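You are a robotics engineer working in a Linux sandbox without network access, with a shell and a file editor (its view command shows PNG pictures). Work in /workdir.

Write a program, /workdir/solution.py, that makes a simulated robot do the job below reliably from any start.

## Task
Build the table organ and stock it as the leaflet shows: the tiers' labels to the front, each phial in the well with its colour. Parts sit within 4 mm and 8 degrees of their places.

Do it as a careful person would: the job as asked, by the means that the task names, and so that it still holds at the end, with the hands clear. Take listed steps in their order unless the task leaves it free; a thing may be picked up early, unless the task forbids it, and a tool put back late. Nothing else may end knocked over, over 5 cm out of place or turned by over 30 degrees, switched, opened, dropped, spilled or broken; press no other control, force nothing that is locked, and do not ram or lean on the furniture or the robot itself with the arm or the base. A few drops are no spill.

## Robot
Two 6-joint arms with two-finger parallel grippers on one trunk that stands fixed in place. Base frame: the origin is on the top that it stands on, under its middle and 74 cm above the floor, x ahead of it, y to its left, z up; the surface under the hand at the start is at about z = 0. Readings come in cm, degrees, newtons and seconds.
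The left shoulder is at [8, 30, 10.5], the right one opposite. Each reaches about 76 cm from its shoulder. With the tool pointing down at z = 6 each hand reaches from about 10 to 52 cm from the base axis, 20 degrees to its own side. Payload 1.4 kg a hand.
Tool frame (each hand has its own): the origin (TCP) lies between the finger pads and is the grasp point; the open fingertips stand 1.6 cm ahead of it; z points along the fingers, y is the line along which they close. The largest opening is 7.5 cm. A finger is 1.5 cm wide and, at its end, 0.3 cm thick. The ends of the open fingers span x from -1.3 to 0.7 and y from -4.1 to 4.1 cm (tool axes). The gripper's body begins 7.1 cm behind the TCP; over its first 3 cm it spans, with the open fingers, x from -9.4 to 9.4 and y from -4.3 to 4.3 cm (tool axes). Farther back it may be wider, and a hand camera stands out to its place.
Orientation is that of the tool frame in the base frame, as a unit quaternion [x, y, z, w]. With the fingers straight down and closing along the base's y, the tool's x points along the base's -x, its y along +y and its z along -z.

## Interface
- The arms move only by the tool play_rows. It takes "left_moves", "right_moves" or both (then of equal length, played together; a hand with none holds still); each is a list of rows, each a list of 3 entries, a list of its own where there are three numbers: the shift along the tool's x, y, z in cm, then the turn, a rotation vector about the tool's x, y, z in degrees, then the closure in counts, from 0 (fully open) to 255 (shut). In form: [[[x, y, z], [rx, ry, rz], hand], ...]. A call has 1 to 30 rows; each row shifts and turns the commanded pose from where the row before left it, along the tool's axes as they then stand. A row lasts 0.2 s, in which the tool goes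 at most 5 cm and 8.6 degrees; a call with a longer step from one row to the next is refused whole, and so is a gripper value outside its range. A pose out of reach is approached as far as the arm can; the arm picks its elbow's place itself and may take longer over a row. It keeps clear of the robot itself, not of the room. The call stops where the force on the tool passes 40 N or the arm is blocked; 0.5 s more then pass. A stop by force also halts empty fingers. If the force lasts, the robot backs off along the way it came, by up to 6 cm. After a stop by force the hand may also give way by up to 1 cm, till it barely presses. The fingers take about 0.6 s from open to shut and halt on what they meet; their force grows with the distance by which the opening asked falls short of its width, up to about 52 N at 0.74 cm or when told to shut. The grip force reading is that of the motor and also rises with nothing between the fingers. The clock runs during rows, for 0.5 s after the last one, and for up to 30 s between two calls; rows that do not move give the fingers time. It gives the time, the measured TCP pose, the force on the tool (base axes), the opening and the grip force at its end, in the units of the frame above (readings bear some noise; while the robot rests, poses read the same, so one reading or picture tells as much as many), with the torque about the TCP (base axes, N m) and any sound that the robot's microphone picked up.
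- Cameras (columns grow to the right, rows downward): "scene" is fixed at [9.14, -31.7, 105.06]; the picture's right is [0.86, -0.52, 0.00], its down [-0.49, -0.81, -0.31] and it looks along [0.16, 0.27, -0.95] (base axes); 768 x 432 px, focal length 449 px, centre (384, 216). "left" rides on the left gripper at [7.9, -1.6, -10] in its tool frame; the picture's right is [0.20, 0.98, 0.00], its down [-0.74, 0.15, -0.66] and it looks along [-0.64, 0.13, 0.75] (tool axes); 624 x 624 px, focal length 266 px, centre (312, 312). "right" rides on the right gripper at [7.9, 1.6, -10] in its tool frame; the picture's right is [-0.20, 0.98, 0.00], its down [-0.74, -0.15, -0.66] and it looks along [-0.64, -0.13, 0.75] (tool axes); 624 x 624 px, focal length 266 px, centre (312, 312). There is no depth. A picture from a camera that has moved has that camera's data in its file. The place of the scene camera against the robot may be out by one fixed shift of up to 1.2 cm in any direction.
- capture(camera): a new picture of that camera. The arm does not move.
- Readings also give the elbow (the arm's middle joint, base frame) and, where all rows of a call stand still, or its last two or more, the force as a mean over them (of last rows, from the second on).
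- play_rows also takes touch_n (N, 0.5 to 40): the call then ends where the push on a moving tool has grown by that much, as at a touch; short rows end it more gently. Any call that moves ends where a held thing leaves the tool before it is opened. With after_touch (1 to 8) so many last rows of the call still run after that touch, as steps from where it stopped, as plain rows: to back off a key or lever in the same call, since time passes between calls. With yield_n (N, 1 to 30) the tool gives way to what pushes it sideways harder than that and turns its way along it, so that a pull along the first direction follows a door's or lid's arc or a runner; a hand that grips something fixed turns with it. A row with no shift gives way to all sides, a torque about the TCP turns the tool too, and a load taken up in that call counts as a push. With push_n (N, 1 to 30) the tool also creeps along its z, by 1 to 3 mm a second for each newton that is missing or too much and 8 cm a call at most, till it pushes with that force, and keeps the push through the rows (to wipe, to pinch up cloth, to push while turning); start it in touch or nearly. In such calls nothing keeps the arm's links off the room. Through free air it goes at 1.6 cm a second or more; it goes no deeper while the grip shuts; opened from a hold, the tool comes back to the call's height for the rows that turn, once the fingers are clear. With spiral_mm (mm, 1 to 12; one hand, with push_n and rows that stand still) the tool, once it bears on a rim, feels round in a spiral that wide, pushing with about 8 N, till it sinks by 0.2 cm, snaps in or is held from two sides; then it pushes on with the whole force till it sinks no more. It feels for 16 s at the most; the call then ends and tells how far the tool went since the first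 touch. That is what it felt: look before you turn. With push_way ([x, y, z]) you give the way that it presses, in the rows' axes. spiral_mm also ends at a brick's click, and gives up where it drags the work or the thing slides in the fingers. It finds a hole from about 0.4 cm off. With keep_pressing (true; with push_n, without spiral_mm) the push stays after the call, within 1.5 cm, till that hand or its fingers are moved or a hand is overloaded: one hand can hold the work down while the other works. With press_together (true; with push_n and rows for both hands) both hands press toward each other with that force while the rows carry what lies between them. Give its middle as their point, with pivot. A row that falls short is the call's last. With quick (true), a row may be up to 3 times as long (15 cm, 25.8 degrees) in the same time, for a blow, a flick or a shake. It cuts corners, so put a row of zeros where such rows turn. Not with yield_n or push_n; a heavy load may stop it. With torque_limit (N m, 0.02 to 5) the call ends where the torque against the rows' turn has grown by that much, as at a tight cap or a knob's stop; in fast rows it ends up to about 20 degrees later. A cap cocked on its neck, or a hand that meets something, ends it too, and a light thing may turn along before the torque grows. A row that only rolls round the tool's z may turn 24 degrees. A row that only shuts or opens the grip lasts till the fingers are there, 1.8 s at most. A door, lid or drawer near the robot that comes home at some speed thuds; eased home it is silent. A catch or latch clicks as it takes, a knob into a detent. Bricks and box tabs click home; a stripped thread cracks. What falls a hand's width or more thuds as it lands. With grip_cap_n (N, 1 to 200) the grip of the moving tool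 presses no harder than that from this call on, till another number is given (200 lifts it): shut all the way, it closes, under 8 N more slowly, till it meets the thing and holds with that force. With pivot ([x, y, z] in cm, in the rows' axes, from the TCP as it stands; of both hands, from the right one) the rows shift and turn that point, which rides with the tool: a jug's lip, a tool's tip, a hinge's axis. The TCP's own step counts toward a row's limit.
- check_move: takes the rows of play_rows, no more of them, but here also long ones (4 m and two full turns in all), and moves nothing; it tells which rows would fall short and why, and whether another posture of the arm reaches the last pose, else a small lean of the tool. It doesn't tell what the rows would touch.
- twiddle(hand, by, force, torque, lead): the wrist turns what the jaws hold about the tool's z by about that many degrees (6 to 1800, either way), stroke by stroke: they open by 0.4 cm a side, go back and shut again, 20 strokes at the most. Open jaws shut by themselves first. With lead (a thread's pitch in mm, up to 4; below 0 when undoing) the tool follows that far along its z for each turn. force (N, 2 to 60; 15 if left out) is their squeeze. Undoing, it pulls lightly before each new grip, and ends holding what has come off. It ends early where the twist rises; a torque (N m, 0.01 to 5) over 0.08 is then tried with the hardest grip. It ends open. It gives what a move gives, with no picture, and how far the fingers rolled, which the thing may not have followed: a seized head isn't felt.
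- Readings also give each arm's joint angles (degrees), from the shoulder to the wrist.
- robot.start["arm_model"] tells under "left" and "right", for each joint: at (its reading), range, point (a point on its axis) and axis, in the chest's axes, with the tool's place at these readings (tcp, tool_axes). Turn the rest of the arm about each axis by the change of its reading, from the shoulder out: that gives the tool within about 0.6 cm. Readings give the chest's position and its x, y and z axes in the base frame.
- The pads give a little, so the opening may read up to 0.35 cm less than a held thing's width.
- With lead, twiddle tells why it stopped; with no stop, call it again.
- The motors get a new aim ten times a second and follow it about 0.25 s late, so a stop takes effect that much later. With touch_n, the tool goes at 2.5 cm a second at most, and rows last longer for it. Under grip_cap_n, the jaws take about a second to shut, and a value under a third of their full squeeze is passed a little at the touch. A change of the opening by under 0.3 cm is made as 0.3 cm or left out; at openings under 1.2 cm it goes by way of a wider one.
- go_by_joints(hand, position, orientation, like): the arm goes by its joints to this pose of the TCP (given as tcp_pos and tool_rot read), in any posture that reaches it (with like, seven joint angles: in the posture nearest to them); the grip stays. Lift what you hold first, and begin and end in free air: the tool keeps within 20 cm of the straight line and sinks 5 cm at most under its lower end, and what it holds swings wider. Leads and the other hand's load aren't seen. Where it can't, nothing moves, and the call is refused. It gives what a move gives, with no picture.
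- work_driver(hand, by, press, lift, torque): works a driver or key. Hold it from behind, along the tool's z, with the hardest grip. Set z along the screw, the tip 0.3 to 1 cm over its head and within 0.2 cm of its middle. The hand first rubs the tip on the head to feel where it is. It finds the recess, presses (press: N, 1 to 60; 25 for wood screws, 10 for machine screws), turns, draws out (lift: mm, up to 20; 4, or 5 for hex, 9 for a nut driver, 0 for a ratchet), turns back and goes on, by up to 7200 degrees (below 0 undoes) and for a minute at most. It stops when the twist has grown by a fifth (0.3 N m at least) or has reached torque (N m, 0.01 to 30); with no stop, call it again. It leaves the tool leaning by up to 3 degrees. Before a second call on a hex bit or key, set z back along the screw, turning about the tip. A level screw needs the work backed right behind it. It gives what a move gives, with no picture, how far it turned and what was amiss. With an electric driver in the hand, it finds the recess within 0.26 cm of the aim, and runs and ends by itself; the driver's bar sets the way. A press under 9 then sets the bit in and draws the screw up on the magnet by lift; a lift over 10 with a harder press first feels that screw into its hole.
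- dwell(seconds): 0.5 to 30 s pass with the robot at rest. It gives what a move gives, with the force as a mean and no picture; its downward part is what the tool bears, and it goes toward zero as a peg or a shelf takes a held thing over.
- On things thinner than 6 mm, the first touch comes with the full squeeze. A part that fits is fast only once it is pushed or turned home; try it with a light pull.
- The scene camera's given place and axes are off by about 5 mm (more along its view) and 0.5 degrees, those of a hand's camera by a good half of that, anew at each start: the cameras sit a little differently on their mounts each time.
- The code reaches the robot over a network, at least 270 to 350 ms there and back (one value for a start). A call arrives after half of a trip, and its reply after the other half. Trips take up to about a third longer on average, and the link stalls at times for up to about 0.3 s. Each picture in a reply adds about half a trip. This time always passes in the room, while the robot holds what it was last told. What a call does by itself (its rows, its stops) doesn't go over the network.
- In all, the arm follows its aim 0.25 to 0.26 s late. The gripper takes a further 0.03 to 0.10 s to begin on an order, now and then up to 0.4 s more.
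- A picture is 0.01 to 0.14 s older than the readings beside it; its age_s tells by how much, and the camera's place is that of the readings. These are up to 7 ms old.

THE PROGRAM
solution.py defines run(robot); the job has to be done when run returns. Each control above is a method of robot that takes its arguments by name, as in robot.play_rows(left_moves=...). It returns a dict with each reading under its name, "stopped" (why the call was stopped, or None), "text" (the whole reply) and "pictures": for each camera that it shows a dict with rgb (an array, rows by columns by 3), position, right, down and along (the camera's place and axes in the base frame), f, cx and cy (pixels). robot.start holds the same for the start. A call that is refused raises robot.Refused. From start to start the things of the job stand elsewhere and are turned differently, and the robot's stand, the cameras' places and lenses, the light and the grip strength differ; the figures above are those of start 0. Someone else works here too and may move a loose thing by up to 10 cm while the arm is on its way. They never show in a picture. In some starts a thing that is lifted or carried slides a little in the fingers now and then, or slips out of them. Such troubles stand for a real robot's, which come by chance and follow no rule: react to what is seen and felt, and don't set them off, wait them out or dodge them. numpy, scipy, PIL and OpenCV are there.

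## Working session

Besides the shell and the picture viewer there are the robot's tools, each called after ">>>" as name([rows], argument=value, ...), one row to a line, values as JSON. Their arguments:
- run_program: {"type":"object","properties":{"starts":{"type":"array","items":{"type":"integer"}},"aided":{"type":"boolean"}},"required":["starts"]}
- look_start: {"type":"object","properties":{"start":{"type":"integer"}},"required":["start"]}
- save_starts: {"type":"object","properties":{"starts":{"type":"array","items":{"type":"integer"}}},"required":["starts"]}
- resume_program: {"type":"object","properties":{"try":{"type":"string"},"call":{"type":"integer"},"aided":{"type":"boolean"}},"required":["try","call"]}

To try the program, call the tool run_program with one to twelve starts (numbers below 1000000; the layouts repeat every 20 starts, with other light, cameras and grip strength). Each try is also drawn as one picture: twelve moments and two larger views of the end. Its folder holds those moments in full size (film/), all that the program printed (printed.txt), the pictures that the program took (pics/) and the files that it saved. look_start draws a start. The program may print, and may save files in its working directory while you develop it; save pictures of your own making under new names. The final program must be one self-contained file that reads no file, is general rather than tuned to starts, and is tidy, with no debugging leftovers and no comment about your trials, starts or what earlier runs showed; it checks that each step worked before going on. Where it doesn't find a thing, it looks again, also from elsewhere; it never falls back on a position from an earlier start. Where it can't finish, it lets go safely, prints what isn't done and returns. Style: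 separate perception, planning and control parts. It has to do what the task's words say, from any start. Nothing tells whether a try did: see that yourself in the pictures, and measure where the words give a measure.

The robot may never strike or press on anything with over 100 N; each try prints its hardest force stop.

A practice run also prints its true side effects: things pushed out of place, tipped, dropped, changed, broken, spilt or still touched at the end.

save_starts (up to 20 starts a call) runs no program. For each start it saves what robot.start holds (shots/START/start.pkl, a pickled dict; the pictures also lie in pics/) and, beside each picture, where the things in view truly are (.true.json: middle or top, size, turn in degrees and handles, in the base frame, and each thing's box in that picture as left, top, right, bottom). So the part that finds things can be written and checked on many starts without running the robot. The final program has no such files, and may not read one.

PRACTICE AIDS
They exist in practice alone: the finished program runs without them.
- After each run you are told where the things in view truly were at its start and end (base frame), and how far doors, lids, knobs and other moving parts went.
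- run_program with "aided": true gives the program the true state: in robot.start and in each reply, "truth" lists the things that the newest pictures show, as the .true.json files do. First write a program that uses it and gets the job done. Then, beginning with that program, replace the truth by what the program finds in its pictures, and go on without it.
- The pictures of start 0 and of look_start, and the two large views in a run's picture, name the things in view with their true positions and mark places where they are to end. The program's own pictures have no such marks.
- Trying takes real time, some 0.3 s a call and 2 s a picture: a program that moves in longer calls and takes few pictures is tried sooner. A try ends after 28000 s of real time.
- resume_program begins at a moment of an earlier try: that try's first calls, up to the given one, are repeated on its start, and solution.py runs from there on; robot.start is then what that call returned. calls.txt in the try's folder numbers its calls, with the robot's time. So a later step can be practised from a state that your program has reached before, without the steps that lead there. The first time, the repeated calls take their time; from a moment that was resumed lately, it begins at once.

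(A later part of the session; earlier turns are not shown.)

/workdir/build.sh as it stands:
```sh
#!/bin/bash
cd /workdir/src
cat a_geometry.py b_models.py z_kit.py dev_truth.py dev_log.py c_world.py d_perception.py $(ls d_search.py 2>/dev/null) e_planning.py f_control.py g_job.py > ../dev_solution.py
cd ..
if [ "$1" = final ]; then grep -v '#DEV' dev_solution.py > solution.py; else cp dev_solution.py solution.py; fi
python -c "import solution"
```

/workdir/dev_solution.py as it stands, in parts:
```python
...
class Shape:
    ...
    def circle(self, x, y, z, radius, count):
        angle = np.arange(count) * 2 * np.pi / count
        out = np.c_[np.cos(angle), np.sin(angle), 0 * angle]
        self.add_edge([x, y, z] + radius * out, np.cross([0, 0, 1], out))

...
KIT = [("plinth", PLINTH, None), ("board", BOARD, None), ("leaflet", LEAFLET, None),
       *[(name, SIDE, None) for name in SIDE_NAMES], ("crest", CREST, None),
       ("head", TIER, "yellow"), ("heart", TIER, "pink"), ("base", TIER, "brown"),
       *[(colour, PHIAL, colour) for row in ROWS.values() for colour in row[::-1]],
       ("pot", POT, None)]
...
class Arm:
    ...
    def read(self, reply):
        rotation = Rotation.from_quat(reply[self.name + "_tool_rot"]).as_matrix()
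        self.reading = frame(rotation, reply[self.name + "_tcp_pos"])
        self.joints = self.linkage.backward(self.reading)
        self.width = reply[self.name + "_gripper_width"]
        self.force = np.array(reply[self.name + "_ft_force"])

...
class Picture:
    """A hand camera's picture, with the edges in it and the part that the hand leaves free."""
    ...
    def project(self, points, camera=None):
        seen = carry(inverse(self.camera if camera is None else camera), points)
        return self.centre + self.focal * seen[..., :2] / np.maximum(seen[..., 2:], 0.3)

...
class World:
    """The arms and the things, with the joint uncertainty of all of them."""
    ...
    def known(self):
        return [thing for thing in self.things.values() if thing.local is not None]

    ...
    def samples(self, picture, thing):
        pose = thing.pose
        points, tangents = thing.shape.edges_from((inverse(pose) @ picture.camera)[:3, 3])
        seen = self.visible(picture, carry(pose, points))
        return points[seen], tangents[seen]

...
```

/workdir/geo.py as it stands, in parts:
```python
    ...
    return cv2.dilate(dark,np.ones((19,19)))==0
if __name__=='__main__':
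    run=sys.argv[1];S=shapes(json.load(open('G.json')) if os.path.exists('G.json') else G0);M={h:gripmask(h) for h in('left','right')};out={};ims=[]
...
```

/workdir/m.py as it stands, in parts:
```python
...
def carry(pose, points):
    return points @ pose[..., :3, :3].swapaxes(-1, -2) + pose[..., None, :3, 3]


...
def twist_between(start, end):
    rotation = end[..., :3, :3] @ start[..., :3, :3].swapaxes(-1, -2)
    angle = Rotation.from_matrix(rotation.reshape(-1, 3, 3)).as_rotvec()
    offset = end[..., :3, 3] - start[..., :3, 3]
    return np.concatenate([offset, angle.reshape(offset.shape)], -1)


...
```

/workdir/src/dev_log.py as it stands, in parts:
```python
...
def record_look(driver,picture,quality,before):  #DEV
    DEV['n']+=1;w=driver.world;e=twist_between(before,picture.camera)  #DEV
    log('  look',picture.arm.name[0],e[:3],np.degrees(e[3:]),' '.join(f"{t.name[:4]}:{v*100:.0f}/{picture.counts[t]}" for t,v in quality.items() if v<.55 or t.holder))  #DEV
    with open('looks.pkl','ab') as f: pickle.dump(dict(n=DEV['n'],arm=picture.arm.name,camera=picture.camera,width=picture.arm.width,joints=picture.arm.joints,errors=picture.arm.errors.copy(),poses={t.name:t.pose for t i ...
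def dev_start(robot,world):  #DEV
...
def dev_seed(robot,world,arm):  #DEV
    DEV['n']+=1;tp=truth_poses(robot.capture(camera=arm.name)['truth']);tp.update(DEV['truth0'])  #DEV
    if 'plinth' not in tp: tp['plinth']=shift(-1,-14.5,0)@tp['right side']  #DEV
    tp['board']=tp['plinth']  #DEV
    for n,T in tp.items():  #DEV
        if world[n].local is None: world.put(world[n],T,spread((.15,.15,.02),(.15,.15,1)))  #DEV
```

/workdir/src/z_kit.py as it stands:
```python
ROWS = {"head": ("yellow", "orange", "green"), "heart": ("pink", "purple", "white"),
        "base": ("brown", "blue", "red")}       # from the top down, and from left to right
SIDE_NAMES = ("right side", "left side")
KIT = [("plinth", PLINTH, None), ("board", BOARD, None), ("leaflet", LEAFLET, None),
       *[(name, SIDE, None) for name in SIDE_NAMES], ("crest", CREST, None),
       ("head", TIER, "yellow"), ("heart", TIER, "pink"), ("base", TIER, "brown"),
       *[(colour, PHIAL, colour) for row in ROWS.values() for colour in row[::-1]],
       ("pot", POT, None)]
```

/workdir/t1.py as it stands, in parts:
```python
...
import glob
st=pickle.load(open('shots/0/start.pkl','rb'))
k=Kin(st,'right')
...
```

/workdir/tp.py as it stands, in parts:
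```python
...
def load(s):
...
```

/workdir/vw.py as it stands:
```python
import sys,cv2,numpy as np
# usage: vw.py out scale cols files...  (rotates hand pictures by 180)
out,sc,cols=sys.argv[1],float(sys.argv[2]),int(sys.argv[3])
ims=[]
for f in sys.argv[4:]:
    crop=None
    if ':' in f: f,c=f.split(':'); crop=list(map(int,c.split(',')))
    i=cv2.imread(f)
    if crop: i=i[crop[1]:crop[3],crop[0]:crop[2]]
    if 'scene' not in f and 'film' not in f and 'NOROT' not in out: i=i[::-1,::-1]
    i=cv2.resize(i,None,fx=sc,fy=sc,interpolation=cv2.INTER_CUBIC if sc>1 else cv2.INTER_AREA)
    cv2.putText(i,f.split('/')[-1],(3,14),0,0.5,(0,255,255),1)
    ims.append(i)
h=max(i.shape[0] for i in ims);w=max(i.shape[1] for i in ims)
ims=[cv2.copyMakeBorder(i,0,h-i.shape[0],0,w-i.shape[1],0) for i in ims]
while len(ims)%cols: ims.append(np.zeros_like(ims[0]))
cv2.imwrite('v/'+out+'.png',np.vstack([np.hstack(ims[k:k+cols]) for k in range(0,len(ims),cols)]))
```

>>> run_program(starts=[0], aided=true)

```text
start 0: the program crashed; ended at 144 s after 105 calls; force stops 0; side effects: pupil side is still touched; picture: runs/007_start0/film.png
truly, at the start (base frame, cm): stepped organ side middle [34.5, 5.5, 8.7], turned -90.0 degrees; stepped organ side middle [34.5, 10.0, 8.7], turned -90.0 degrees; organ crest board middle [34.5, -23.5, 3.4], turned 0.0 degrees; base note tier middle [34.5, -37.3, 2.1], turned -180.0 degrees; brown capped phial middle [31.2, 22.0, 4.2], turned -90.0 degrees; blue capped phial middle [37.4, 28.0, 4.2], turned -90.0 degrees; red capped phial middle [24.8, 17.9, 4.2], turned -90.0 degrees; heart note tier middle [34.5, -45.1, 2.1], turned -180.0 degrees; pink capped phial middle [35.7, 16.6, 4.2], turned -45.0 degrees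; purple capped phial middle [24.5, 29.3, 4.2], turned 31.0 degrees; white capped phial middle [31.2, 16.0, 4.2], turned -90.0 degrees; head note tier middle [34.5, -29.5, 2.1], turned -180.0 degrees; yellow capped phial middle [37.4, 22.0, 4.2], turned -90.0 degrees; orange capped phial middle [25.0, 22.0, 4.2], turned -90.0 degrees; green capped phial middle [31.2, 28.0, 4.2], turned -90.0 degrees; china blotter pot middle [46.3, 20.1, 4.3], turned 162.0 degrees
truly, at the end (base frame, cm): stepped organ side middle [35.5, -17.8, 10.3], turned -90.0 degrees; stepped organ side middle [35.4, -0.2, 11.9], turned -90.0 degrees; organ crest board middle [34.5, -23.5, 3.4], turned 0.0 degrees; base note tier middle [34.5, -37.3, 2.1], turned -180.0 degrees; blue capped phial middle [37.4, 28.0, 4.2], turned -90.0 degrees; red capped phial middle [24.8, 17.9, 4.2], turned -90.0 degrees; heart note tier middle [34.5, -45.1, 2.1], turned -180.0 degrees; pink capped phial middle [35.7, 16.6, 4.2], turned -45.0 degrees; purple capped phial middle [24.5, 29.3, 4.2], turned 31.0 degrees; white capped phial middle [31.2, 16.0, 4.2], turned -90.0 degrees; head note tier middle [34.5, -29.5, 2.1], turned -180.0 degrees; orange capped phial middle [25.0, 22.0, 4.2], turned -90.0 degrees; china blotter pot middle [46.3, 20.1, 4.3], turned 162.0 degrees; table organ plinth middle [33.5, -9.0, 2.6], turned -90.0 degrees; organ parts board middle [34.5, -9.0, 1.2], turned -90.0 degrees; table organ leaflet middle [61.5, -20.9, 13.3], turned -91.0 degrees
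Traceback (most recent call last):
  File "solution.py", line 1358, in run
    handler.place(thing, move)
    ~~~~~~~~~~~~~^^^^^^^^^^^^^
  File "solution.py", line 1315, in place
    raise Trouble("it doesn't go in")
<run_path>.Trouble: it doesn't go in
```

```bash
cd /workdir; cat runs/007_start0/log.txt | cut -c1-170; wc -l solution.py; ls runs/007_start0/pics | tail -8
```

```text
  0 fingers left 0.73 [-0.09 -0.02 -0.3 ]
  1 fingers right 0.7 [ 0.18 -0.04 -0.47]
  5   look r [-0.01  0.14  0.26] [ 0.62  0.6  -1.44] 
  8   look r [ 0.07 -0.09  0.04] [ 0.32  0.19 -0.09] 
 11   look r [ 0.04 -0.06 -0.02] [-0.12  0.18 -0.08] 
 14   look r [ 0.04  0.04 -0.02] [ 0.06 -0.25  0.13] 
 17   look l [0.01 0.58 0.07] [ 0.83  0.46 -2.74] 
 20   look l [ 0.15  0.07 -0.03] [ 0.15 -0.03  0.14] 
 23   look l [-0.03 -0.03 -0.02] [ 0.04 -0.05 -0.23] 
 23 MOVE right side right 2.3 1.0 True tilt 45
 25   look r [ 0.03 -0.1  -0.05] [-0.1   0.11 -0.06] 
 27   look r [-0.13  0.1  -0.02] [ 0.12 -0.11  0.19] yell:34/16 whit:43/28
 27   settle [ 0.3  -0.12 -0.12] [-0.23  0.19  0.21]
 28   settle [ 0.01  0.   -0.01] [ 0.29  0.09 -0.2 ]
 29   settle [-0.01  0.06  0.  ] [ 0.02 -0.15  0.05]
 30   look r [-0.01  0.02 -0.01] [-0.    0.    0.02] 
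 30   before grip [-0.01  0.03  0.02]
 31   width 0.94 1.0
 34   look r [ 0.01 -0.04 -0.05] [-0.11  0.03 -0.08] righ:66/72
 34   in hand [ 0.04 -0.04 -0.06] [-0.07 -0.24 -0.03] 0.94
 36   look r [-0.    0.03 -0.  ] [ 0.06 -0.03  0.12] righ:65/72
 38   look r [-0.   -0.05  0.01] [-0.07 -0.01 -0.12] righ:67/73
 38   settle [-0.08 -0.03 -0.2  -0.08 -0.01 -0.24] [-0.28  0.31  0.05]
 39   settle [ 0.04 -0.02 -0.05  0.04  0.01 -0.05] [0.08 0.05 0.08]
 40   settle [-0.05  0.07 -0.01 -0.05  0.1  -0.02] [0.08 0.06 0.08]
 41   settle [-0.02  0.02  0.01 -0.02  0.01 -0.  ] [ 0.12  0.05 -0.03]
 41   hover [ 0.02 -0.02  1.49  0.02 -0.01  1.5 ] [-0.12 -0.05  0.03] [-0.8  0.2 -0.8]
 42   entry False [ 0.07 -0.01  0.85  0.07 -0.03  0.76] [ 0.03  0.31 -0.05] [-0.3  0.   1. ]
 43   STOP stopped in row 10 (right hand): the force on the tool changed by as much as was asked; the commanded pose now 
 43   down True [0.05 0.02 0.01 0.05 0.05 0.02] [ 0.09 -0.05  0.11] [-3.8 -1.2  3.2]
 44   look r [0.03 0.   0.02] [ 0.06 -0.08  0.03] righ:60/50
 44   seated [0.11 0.   0.02 0.11 0.06 0.08] [ 0.08 -0.2   0.21] [-3.8 -1.2  3.2]
 47   look r [-0.   -0.03 -0.01] [-0.08  0.03 -0.06] 
 47   placed [0.07 0.   0.03] [-0.33 -0.14  0.13]
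 47 MOVE left side left 1.1 1.0 True tilt 35
 50   look l [ 0.03  0.04 -0.07] [ 0.01 -0.06  0.14] 
 52   look l [-0.06 -0.08  0.01] [-0.   -0.01 -0.15] 
 52   settle [ 0.16  0.25 -0.14] [ 0.01  0.01 -0.06]
 53   settle [ 0.08  0.1  -0.01] [-0.13  0.01  0.02]
 54   settle [-0.04  0.01 -0.  ] [ 0.49  0.03 -0.03]
 55   settle [ 0.05  0.05 -0.  ] [-0.23 -0.1   0.1 ]
 56   look l [-0.03  0.04  0.  ] [ 0.03  0.06 -0.08] 
 56   before grip [ 0.08  0.02 -0.  ]
 57   width 0.94 1.0
 60   look l [-0.01 -0.   -0.05] [-0.    0.06 -0.  ] left:70/77
 60   in hand [-0.12  0.02  0.02] [ 0.05 -0.45  0.04] 0.94
 62   look l [0.07 0.04 0.03] [ 0.07 -0.05  0.17] left:72/77
 64   look l [ 0.02 -0.   -0.01] [ 0.   -0.    0.04] left:73/77
 64   settle [ 0.05  0.04 -0.2   0.05  0.02 -0.2 ] [ 0.01  0.01 -0.07]
 65   settle [ 0.   -0.   -0.04  0.   -0.02 -0.05] [ 0.02  0.02 -0.07]
 66   settle [ 0.02  0.02 -0.02  0.02 -0.   -0.02] [ 0.02  0.02 -0.07]
 66   hover [-0.02 -0.02  1.55 -0.02  0.    1.55] [-0.02 -0.02  0.07] [ 0.3 -0.6 -0.4]
 67   STOP stopped in row 11 (left hand): the force on the tool changed by as much as was asked; the commanded pose now l
 67   entry True [0.07 0.02 1.06 0.07 0.08 1.03] [0.05 0.1  0.22] [ 0.5 -2.2  1.6]
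 69   look l [-0.02 -0.03  0.02] [-0.05 -0.05 -0.03] left:72/77
 69   settle [-0.13  0.14 -0.08 -0.13  0.13 -0.06] [ 0.11 -0.14 -0.02]
 70   settle [ 0.07  0.06 -0.01  0.07  0.03  0.03] [-0.11 -0.29 -0.09]
 71   settle [-0.02 -0.03 -0.01 -0.02 -0.05  0.02] [-0.1  -0.29 -0.09]
 72   settle [-0.04 -0.01 -0.   -0.04 -0.   -0.03] [0.21 0.23 0.02]
 73   settle [ 0.01  0.01 -0.01  0.01  0.02 -0.03] [0.21 0.23 0.02]
 73   hover [-0.01 -0.01  1.52 -0.01 -0.02  1.59] [-0.21 -0.23 -0.02] [ 0.4 -1.7 -0.7]
 74   STOP stopped in row 8 (left hand): the force on the tool changed by as much as was asked; the commanded pose now li
 74   entry True [-0.05  0.04  1.11 -0.05  0.01  1.1 ] [ 0.18  0.04 -0.13] [ 1.9 -1.   2.4]
 76   look l [-0.    0.   -0.02] [ 0.02  0.04 -0.01] left:72/77
 76   settle [ 0.06 -0.04 -0.05  0.06  0.   -0.05] [-0.25 -0.02  0.14]
 77   settle [ 0.04  0.02 -0.05  0.04  0.01 -0.05] [-0.08 -0.02 -0.05]
 78   settle [-0.09 -0.1  -0.03 -0.09 -0.12 -0.03] [-0.18 -0.02 -0.08]
 79   settle [ 0.07 -0.05  0.01  0.07 -0.04  0.02] [-0.22 -0.02  0.03]
 80   settle [-0.02 -0.01  0.07 -0.02 -0.02  0.06] [ 0.39  0.11 -0.02]
 81   settle [-0.06  0.1  -0.04 -0.06  0.13 -0.06] [-0.01  0.13  0.1 ]
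 82   hover [-0.04 -0.    1.48 -0.04  0.01  1.48] [0.08 0.02 0.05] [ 1.4 -1.6 -1. ]
 83   STOP stopped in row 10 (left hand): the force on the tool changed by as much as was asked; the commanded pose now l
 83   entry True [-0.02  0.06  1.01 -0.02  0.08  1.04] [ 0.08 -0.09  0.05] [-1.5  1.6 -1.5]
 85   look l [-0.01 -0.01 -0.01] [ 0.    0.03 -0.01] left:72/77
 85   settle [ 0.07 -0.02 -0.04  0.07  0.02 -0.02] [ 0.23 -0.18  0.14]
 86   settle [-0.09 -0.02 -0.07 -0.09  0.03 -0.07] [ 0.23 -0.04  0.14]
 87   settle [ 0.05  0.01 -0.03  0.05  0.08 -0.01] [ 0.19 -0.18  0.25]
 88   settle [ 0.05  0.01  0.01  0.05 -0.01 -0.01] [-0.08  0.17 -0.07]
 89   settle [-0.02  0.03 -0.   -0.02  0.01 -0.02] [-0.08  0.17 -0.07]
 89   hover [ 0.02 -0.03  1.51  0.02 -0.01  1.56] [ 0.08 -0.17  0.07] [ 0.2  0.1 -0.5]
 90   STOP stopped in row 9 (left hand): the force on the tool changed by as much as was asked; the commanded pose now li
 90   entry True [0.02 0.03 1.03 0.02 0.07 1.01] [0.18 0.05 0.11] [-1.8  2.2 -1.6]
 92   look l [ 0.   -0.02  0.01] [-0.04 -0.03  0.  ] left:71/77
 92   settle [-0.03  0.05 -0.14 -0.03  0.02 -0.11] [-0.23 -0.26 -0.11]
 93   settle [ 0.08 -0.06 -0.02  0.08 -0.09  0.01] [-0.23 -0.26 -0.11]
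 94   settle [ 0.   -0.    0.03  0.   -0.01  0.04] [ 0.34 -0.02 -0.04]
 94   hover [-0.    0.    1.42 -0.    0.01  1.41] [-0.34  0.02  0.04] [ 0.5 -0.9 -0.1]
 95   entry False [0.04 0.05 1.08 0.04 0.09 1.07] [-0.02  0.03  0.14] [-0.3  0.9 -1.1]
 97   look l [-0.   -0.01  0.  ] [-0.03  0.    0.01] left:70/77
 97   settle [-0.04  0.04 -0.04 -0.04  0.04 -0.04] [ 0.   -0.04 -0.02]
 98   settle [ 0.02 -0.03 -0.02  0.02 -0.04 -0.02] [ 0.01 -0.04 -0.02]
 99   settle [ 0.07 -0.04 -0.02  0.07 -0.06 -0.  ] [-0.1  -0.15 -0.06]
100   settle [ 0.04 -0.04 -0.02  0.04 -0.06  0.  ] [-0.1  -0.15 -0.06]
101   settle [-0.08  0.    0.05 -0.08  0.09  0.01] [0.14 0.33 0.27]
102   settle [-0.07 -0.    0.04 -0.07  0.11 -0.  ] [0.11 0.33 0.38]
103   hover [ 0.02 -0.04  1.59  0.02 -0.03  1.58] [-0.    0.04  0.02] [-1.5  1.3 -0.8]
104   STOP stopped in row 9 (left hand): the force on the tool changed by as much as was asked; the commanded pose now li
104   entry True [-0.11 -0.01  1.08 -0.11 -0.03  1.01] [ 0.02  0.26 -0.08] [-1.   2.1 -0.8]
1362 solution.py
094_left.json
094_left.png
105_left.json
105_left.png
113_left.json
113_left.png
119_left.json
119_left.png
```

```bash
cd /workdir; python - <<'E'
import pickle,numpy as np
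f=open('runs/007_start0/calls.pkl','rb');C={}
while 1:
    try: c=pickle.load(f);C[c['n']]=c
    except EOFError: break
for n in (43,67,95):
    print(n,C[n]['poses'][[0,-1],:3,3],len(C[n]['poses']));print('\n'.join(l for l in C[n]['reply']['text'].split('\n') if not l.startswith('right' if n>50 else 'left') and 'chest' not in l)[:900]);print()
print([t for t in C[95]['reply']['truth'] if 'side' in t['name'] or 'board' in t['name'] or 'leaf' in t['name']])
E
tail -5 runs/007_start0/calls.txt | cut -c1-200; python vw.py a 1.4 2 runs/007_start0/pics/113_left.png:100,0,524,400 $(ls runs/007_start0/pics/*right.png | tail -3 | head -1):100,0,524,400
```

```text
43 [[ 38.76       -17.76         9.38      ]
 [ 38.65592902 -17.72792202   8.29172845]] 11
t: 61.9
right_tcp_pos: [38.7, -17.7, 8.61]
right_tool_rot: [-0.008, 0.921, -0.013, 0.389]
right_ft_force: [-3.8, -1.2, 3.2]
right_torque: [0.03, -0.08, -0.08]
right_gripper_width: 0.94
right_grip_force: 51.8
right_joint angles: [28.0, -8.6, 0.0, 130.3, 16.4, 110.6, 19.0]
right_elbow: [4.29, -30.89, 36.6]
right joints allow a turn about the tool's z of: [100.0, -140.0]
stopped in row 10 (right hand): the force on the tool changed by as much as was asked; the commanded pose now lies on the row's line, as far along as the tool got

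67 [[38.41       -0.57       10.41      ]
 [38.42842641 -0.58046237  9.60727879]] 12
t: 97.9
left_tcp_pos: [38.51, -0.52, 9.9]
left_tool_rot: [-0.03, 0.951, -0.007, 0.307]
left_ft_force: [0.5, -2.2, 1.6]
left_torque: [0.05, 0.25, 0.03]
left_gripper_width: 0.94
left_grip_force: 51.9
left_joint angles: [49.0, 22.1, 0.0, 86.8, 46.0, 116.4, 46.6]
left_elbow: [13.81, 20.99, 35.0]
left joints allow a turn about the tool's z of: [170.0, -70.0]
stopped in row 11 (left hand): the force on the tool changed by as much as was asked; the commanded pose now lies on the row's line, as far along as the tool got

95 [[38.45       -0.46       10.25      ]
 [38.44951375 -0.51183     9.58839222]] 10
t: 132.2
left_tcp_pos: [38.49, -0.43, 9.91]
left_tool_rot: [-0.031, 0.95, -0.005, 0.311]
left_ft_force: [-0.3, 0.9, -1.1]
left_torque: [-0.01, 0.09, 0.04]
left_gripper_width: 0.94
left_grip_force: 51.5
left_joint angles: [49.2, 21.9, 0.0, 87.3, 45.7, 117.0, 46.8]
left_elbow: [13.69, 20.99, 34.98]
left joints allow a turn about the tool's z of: [170.0, -70.0]

[{'name': 'stepped organ side', 'centre': [35.5, -17.8, 10.3], 'size': [1.0, 17.0, 15.0], 'yaw': -90.0, 'tilt': 0, 'foot_top_z': [2.8, 17.8]}, {'name': 'stepped organ side', 'centre': [35.5, -0.2, 11.4], 'size': [1.0, 17.0, 15.0], 'yaw': -90.0, 'tilt': 1, 'foot_top_z': [3.7, 19.0]}, {'name': 'organ crest board', 'centre': [34.5, -23.5, 3.4], 'size': [20.8, 1.4, 4.4], 'yaw': 0.0, 'tilt': 0, 'foot_top_z': [1.2, 5.6]}]
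101 138.1 s play_rows
102 139.1 s play_rows
103 140.1 s play_rows
104 142.8 s play_rows
105 144.2 s play_rows
```

View /workdir/v/a.png

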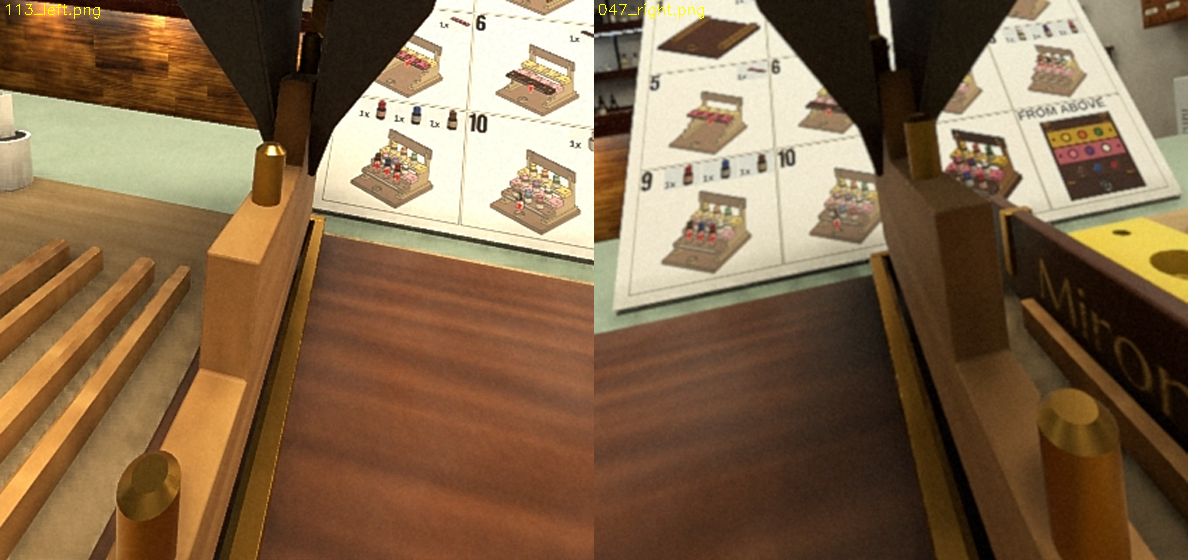

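```bash
cd /workdir; cat > an.py <<'E'
import pickle,numpy as np,sys
np.set_printoptions(suppress=True,precision=2,linewidth=250)
def loadall(p):
    f=open(p,'rb');C={}
    while 1:
        try: c=pickle.load(f);C[c['n']]=c
        except EOFError: return C
E
python - <<'E'
from an import *
from m import *
C=loadall('runs/007_start0/calls.pkl');L=loadall('runs/007_start0/looks.pkl')
for n in sorted(set(C)|set(L)):
    if n<28 or 45<n<55 or n>90: continue
    if n in L:
        for k in('right side','left side')[n>45:][:1]:
            T=L[n]['poses'][k];print(n,'  est',carry(T,np.array([[0,0,7.5]]))[0],np.degrees(twist_between(np.eye(4),T)[3:]),'plinth',L[n]['poses']['plinth'][:3,3],np.degrees(twist_between(np.eye(4),L[n]['poses']['plinth'])[3:]))
    else:
        r=C[n]['reply'];t=[t for t in r['truth'] if 'side' in t['name']];a=C[n]['arm']
        if len(C[n]['poses'])>2: print(n,[(x['centre'],x['yaw'],x['tilt'],x['foot_top_z']) for x in t][n>45:][:1],r[a+'_tcp_pos'],r[a+'_ft_force'])
E
```

```text
29 [([34.5, 5.5, 8.7], -90.0, 0, [1.2, 16.2])] [37.61, 5.61, 7.32] [-1.7, -3.2, -0.7]
30   est [34.5   5.51  8.7 ] [ 0.06 -0.02  0.06] plinth [33.47 -9.    1.2 ] [ 0.02  0.12 -0.  ]
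31 [([34.5, 5.4, 8.7], -90.0, 0, [1.2, 16.2])] [37.69, 5.64, 7.32] [-0.8, -1.0, 0.8]
32 [([34.4, 5.4, 9.9], -90.0, 0, [2.3, 17.4])] [37.55, 5.65, 8.54] [0.6, 0.5, -2.5]
33 [([34.5, 5.4, 11.4], -90.0, 0, [3.8, 19.0])] [37.57, 5.67, 10.08] [-0.1, 0.6, -1.1]
34   est [34.38  5.46 11.43] [-0.36  0.3   0.  ] plinth [33.47 -9.01  1.2 ] [ 0.02  0.12 -0.  ]
35 [([35.3, -17.9, 13.1], -90.0, 1, [5.5, 20.6])] [38.49, -17.9, 11.38] [0.7, 1.2, 0.0]
36   est [ 35.32 -17.89  13.06] [ 0.43  0.53 -0.05] plinth [33.47 -9.01  1.2 ] [ 0.01  0.12 -0.01]
37 [([35.6, -17.9, 12.3], -90.0, 0, [4.8, 19.8])] [38.71, -17.75, 10.66] [0.2, 0.9, -0.4]
38   est [ 35.53 -17.83  12.32] [ 0.29 -0.17 -0.06] plinth [33.47 -9.01  1.2 ] [ 0.02  0.14 -0.01]
42 [([35.6, -17.8, 11.1], -90.0, 0, [3.5, 18.7])] [38.76, -17.76, 9.38] [-0.3, 0.0, 1.0]
43 [([35.6, -17.8, 10.3], -90.0, 0, [2.8, 17.8])] [38.7, -17.7, 8.61] [-3.8, -1.2, 3.2]
44   est [ 35.57 -17.79  10.32] [ 0.09 -0.05  0.2 ] plinth [33.47 -9.01  1.19] [ 0.02  0.14 -0.01]
45 [([35.6, -17.8, 10.3], -90.0, 0, [2.8, 17.8])] [38.69, -17.69, 8.63] [0.5, 0.0, 0.4]
55 [([34.5, 10.0, 8.7], -90.0, 0, [1.2, 16.2])] [37.54, 9.8, 7.2] [-1.3, 1.4, -1.0]
56   est [34.49 10.    8.7 ] [ 0.15 -0.14  0.11] plinth [33.47 -9.01  1.19] [ 0.01  0.13 -0.01]
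57 [([34.5, 10.0, 8.7], -90.0, 0, [1.2, 16.2])] [37.59, 9.8, 7.15] [-0.4, -0.2, -0.3]
58 [([34.4, 10.1, 10.1], -90.0, 1, [2.6, 17.7])] [37.46, 9.92, 8.6] [-0.6, -0.3, -1.6]
59 [([34.4, 10.1, 11.6], -90.0, 1, [4.1, 19.2])] [37.46, 9.95, 10.11] [0.4, 0.3, -1.8]
60   est [34.38 10.13 11.62] [ 0.39 -0.25 -0.23] plinth [33.47 -9.01  1.19] [ 0.01  0.13 -0.02]
61 [([35.6, -0.1, 13.3], -90.0, 1, [5.7, 20.9])] [38.56, -0.47, 11.84] [-0.8, 1.9, -1.3]
62   est [35.59 -0.12 13.26] [ 0.05 -0.07 -0.21] plinth [33.47 -9.    1.2 ] [ 0.01  0.13 -0.02]
63 [([35.5, -0.2, 12.3], -90.0, 1, [4.7, 19.9])] [38.38, -0.59, 10.86] [0.6, -0.2, 0.4]
64   est [35.43 -0.24 12.27] [-0.02  0.11  0.05] plinth [33.47 -9.    1.2 ] [-0.    0.13 -0.02]
67 [([35.5, -0.3, 11.4], -90.0, 1, [3.7, 19.0])] [38.51, -0.52, 9.9] [0.5, -2.2, 1.6]
68 [([35.6, -0.4, 11.9], -90.0, 1, [4.3, 19.6])] [38.61, -0.65, 10.48] [-1.0, 1.2, -1.4]
69   est [35.64 -0.33 11.94] [-0.12  0.27  0.01] plinth [33.46 -9.    1.2 ] [-0.01  0.13 -0.02]
74 [([35.5, -0.2, 11.4], -90.0, 1, [3.7, 19.0])] [38.41, -0.53, 9.92] [1.9, -1.0, 2.4]
75 [([35.5, -0.2, 11.9], -90.0, 1, [4.2, 19.5])] [38.4, -0.54, 10.46] [-0.2, -0.7, -2.3]
76   est [35.43 -0.22 11.9 ] [ 0.24  0.13 -0.15] plinth [33.46 -9.01  1.2 ] [-0.02  0.12 -0.01]
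83 [([35.4, -0.2, 11.3], -90.0, 1, [3.7, 19.0])] [38.42, -0.47, 9.87] [-1.5, 1.6, -1.5]
84 [([35.4, -0.2, 11.8], -90.0, 1, [4.2, 19.5])] [38.41, -0.51, 10.42] [0.6, 0.8, -1.5]
85   est [35.44 -0.17 11.85] [-0.25  0.29 -0.14] plinth [33.46 -9.01  1.2 ] [-0.02  0.11 -0.  ]
90 [([35.5, -0.2, 11.4], -90.0, 1, [3.7, 19.0])] [38.48, -0.49, 9.87] [-1.8, 2.2, -1.6]
```

```bash
cd /workdir; sed -i "s/DEV\['n'\]+=1;w=driver.world/DEV['n']+=1;DEV['cap']=DEV.get('cap',0)+1;w=driver.world/; s/dict(n=DEV\['n'\],arm=picture/dict(n=DEV['n'],cap=DEV['cap'],arm=picture/; s/DEV\['n'\]+=1;tp=/DEV['n']+=1;DEV['cap']=DEV.get('cap',0)+1;tp=/" src/dev_log.py
cat > ov.py <<'E'
# ov.py run scale cols n[:x0,y0,x1,y1]...  overlay of the estimate (rotated pictures)
from an import *
import glob,json
exec(open('dev_solution.py').read())
log=lambda *a:0
def view_of(run,L,n):
    fs=sorted([f for f in glob.glob(run+'/pics/*.png') if '/000_' not in f],key=lambda f:int(f.split('/')[-1].split('_')[0]))
    k=L[n]['cap']-1 if 'cap' in L[n] else sorted(L).index(n)+7
    return dict(rgb=cv2.imread(fs[k])[:,:,::-1],f=266.4,cx=312,cy=312)
ST=pickle.load(open('shots/0/start.pkl','rb'))
def scene(run,L,n):
    l=L[n];w=World(ST,KIT);a=w.arms[l['arm']=='right'];a.joints=a.seen_at=l['joints'];a.errors=l['errors'].copy();a.width=l['width']
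    if 'mount' in l: a.mount=l['mount']
    p=Picture(view_of(run,L,n),a);p.camera=l['camera']
    for k,T in l['poses'].items(): w[k].local=T
    return w,a,p
def overlay(w,p,sc,crop=None,dots=True):
    im=cv2.resize(p.rgb.astype(np.uint8)[:,:,::-1],None,fx=sc,fy=sc,interpolation=cv2.INTER_CUBIC)
    for t in w.known() if dots else []:
        P,D=w.samples(p,t)
        for u in p.project(carry(t.pose,P)): cv2.circle(im,tuple(np.round(((u+.5)*sc-.5)*8).astype(int)),int(6+3*sc),(255,255,0),-1,cv2.LINE_AA,3)
    im=im[::-1,::-1]
    if crop: x0,y0,x1,y1=(int(c*sc) for c in crop);im=im[y0:y1,x0:x1]
    return im.copy()
def montage(ims,cols,out='v/a.png'):
    h=max(i.shape[0] for i in ims);w=max(i.shape[1] for i in ims);ims=[cv2.copyMakeBorder(i,0,h-i.shape[0],0,w-i.shape[1],0) for i in ims]
    while len(ims)%cols: ims.append(np.zeros_like(ims[0]))
    cv2.imwrite(out,np.vstack([np.hstack(ims[k:k+cols]) for k in range(0,len(ims),cols)]))
if __name__=='__main__':
    run=glob.glob(f'runs/{sys.argv[1]}*')[0];L=loadall(run+'/looks.pkl');sc=float(sys.argv[2]);ims=[]
    for s in sys.argv[4:]:
        dots=not s.startswith('r');s=s.lstrip('r');n=int(s.split(':')[0]);crop=list(map(int,s.split(':')[1].split(','))) if ':' in s else (0,190,624,624)
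        w,a,p=scene(run,L,n);im=overlay(w,p,sc,crop,dots);cv2.putText(im,str(n),(3,18),0,.7,(0,255,255),2);ims.append(im)
    montage(ims,int(sys.argv[3]))
E
./build.sh; python ov.py 007 2.6 3 56:140,250,380,624 64:140,250,380,624 85:140,250,380,624
```

```text
(no output)
```

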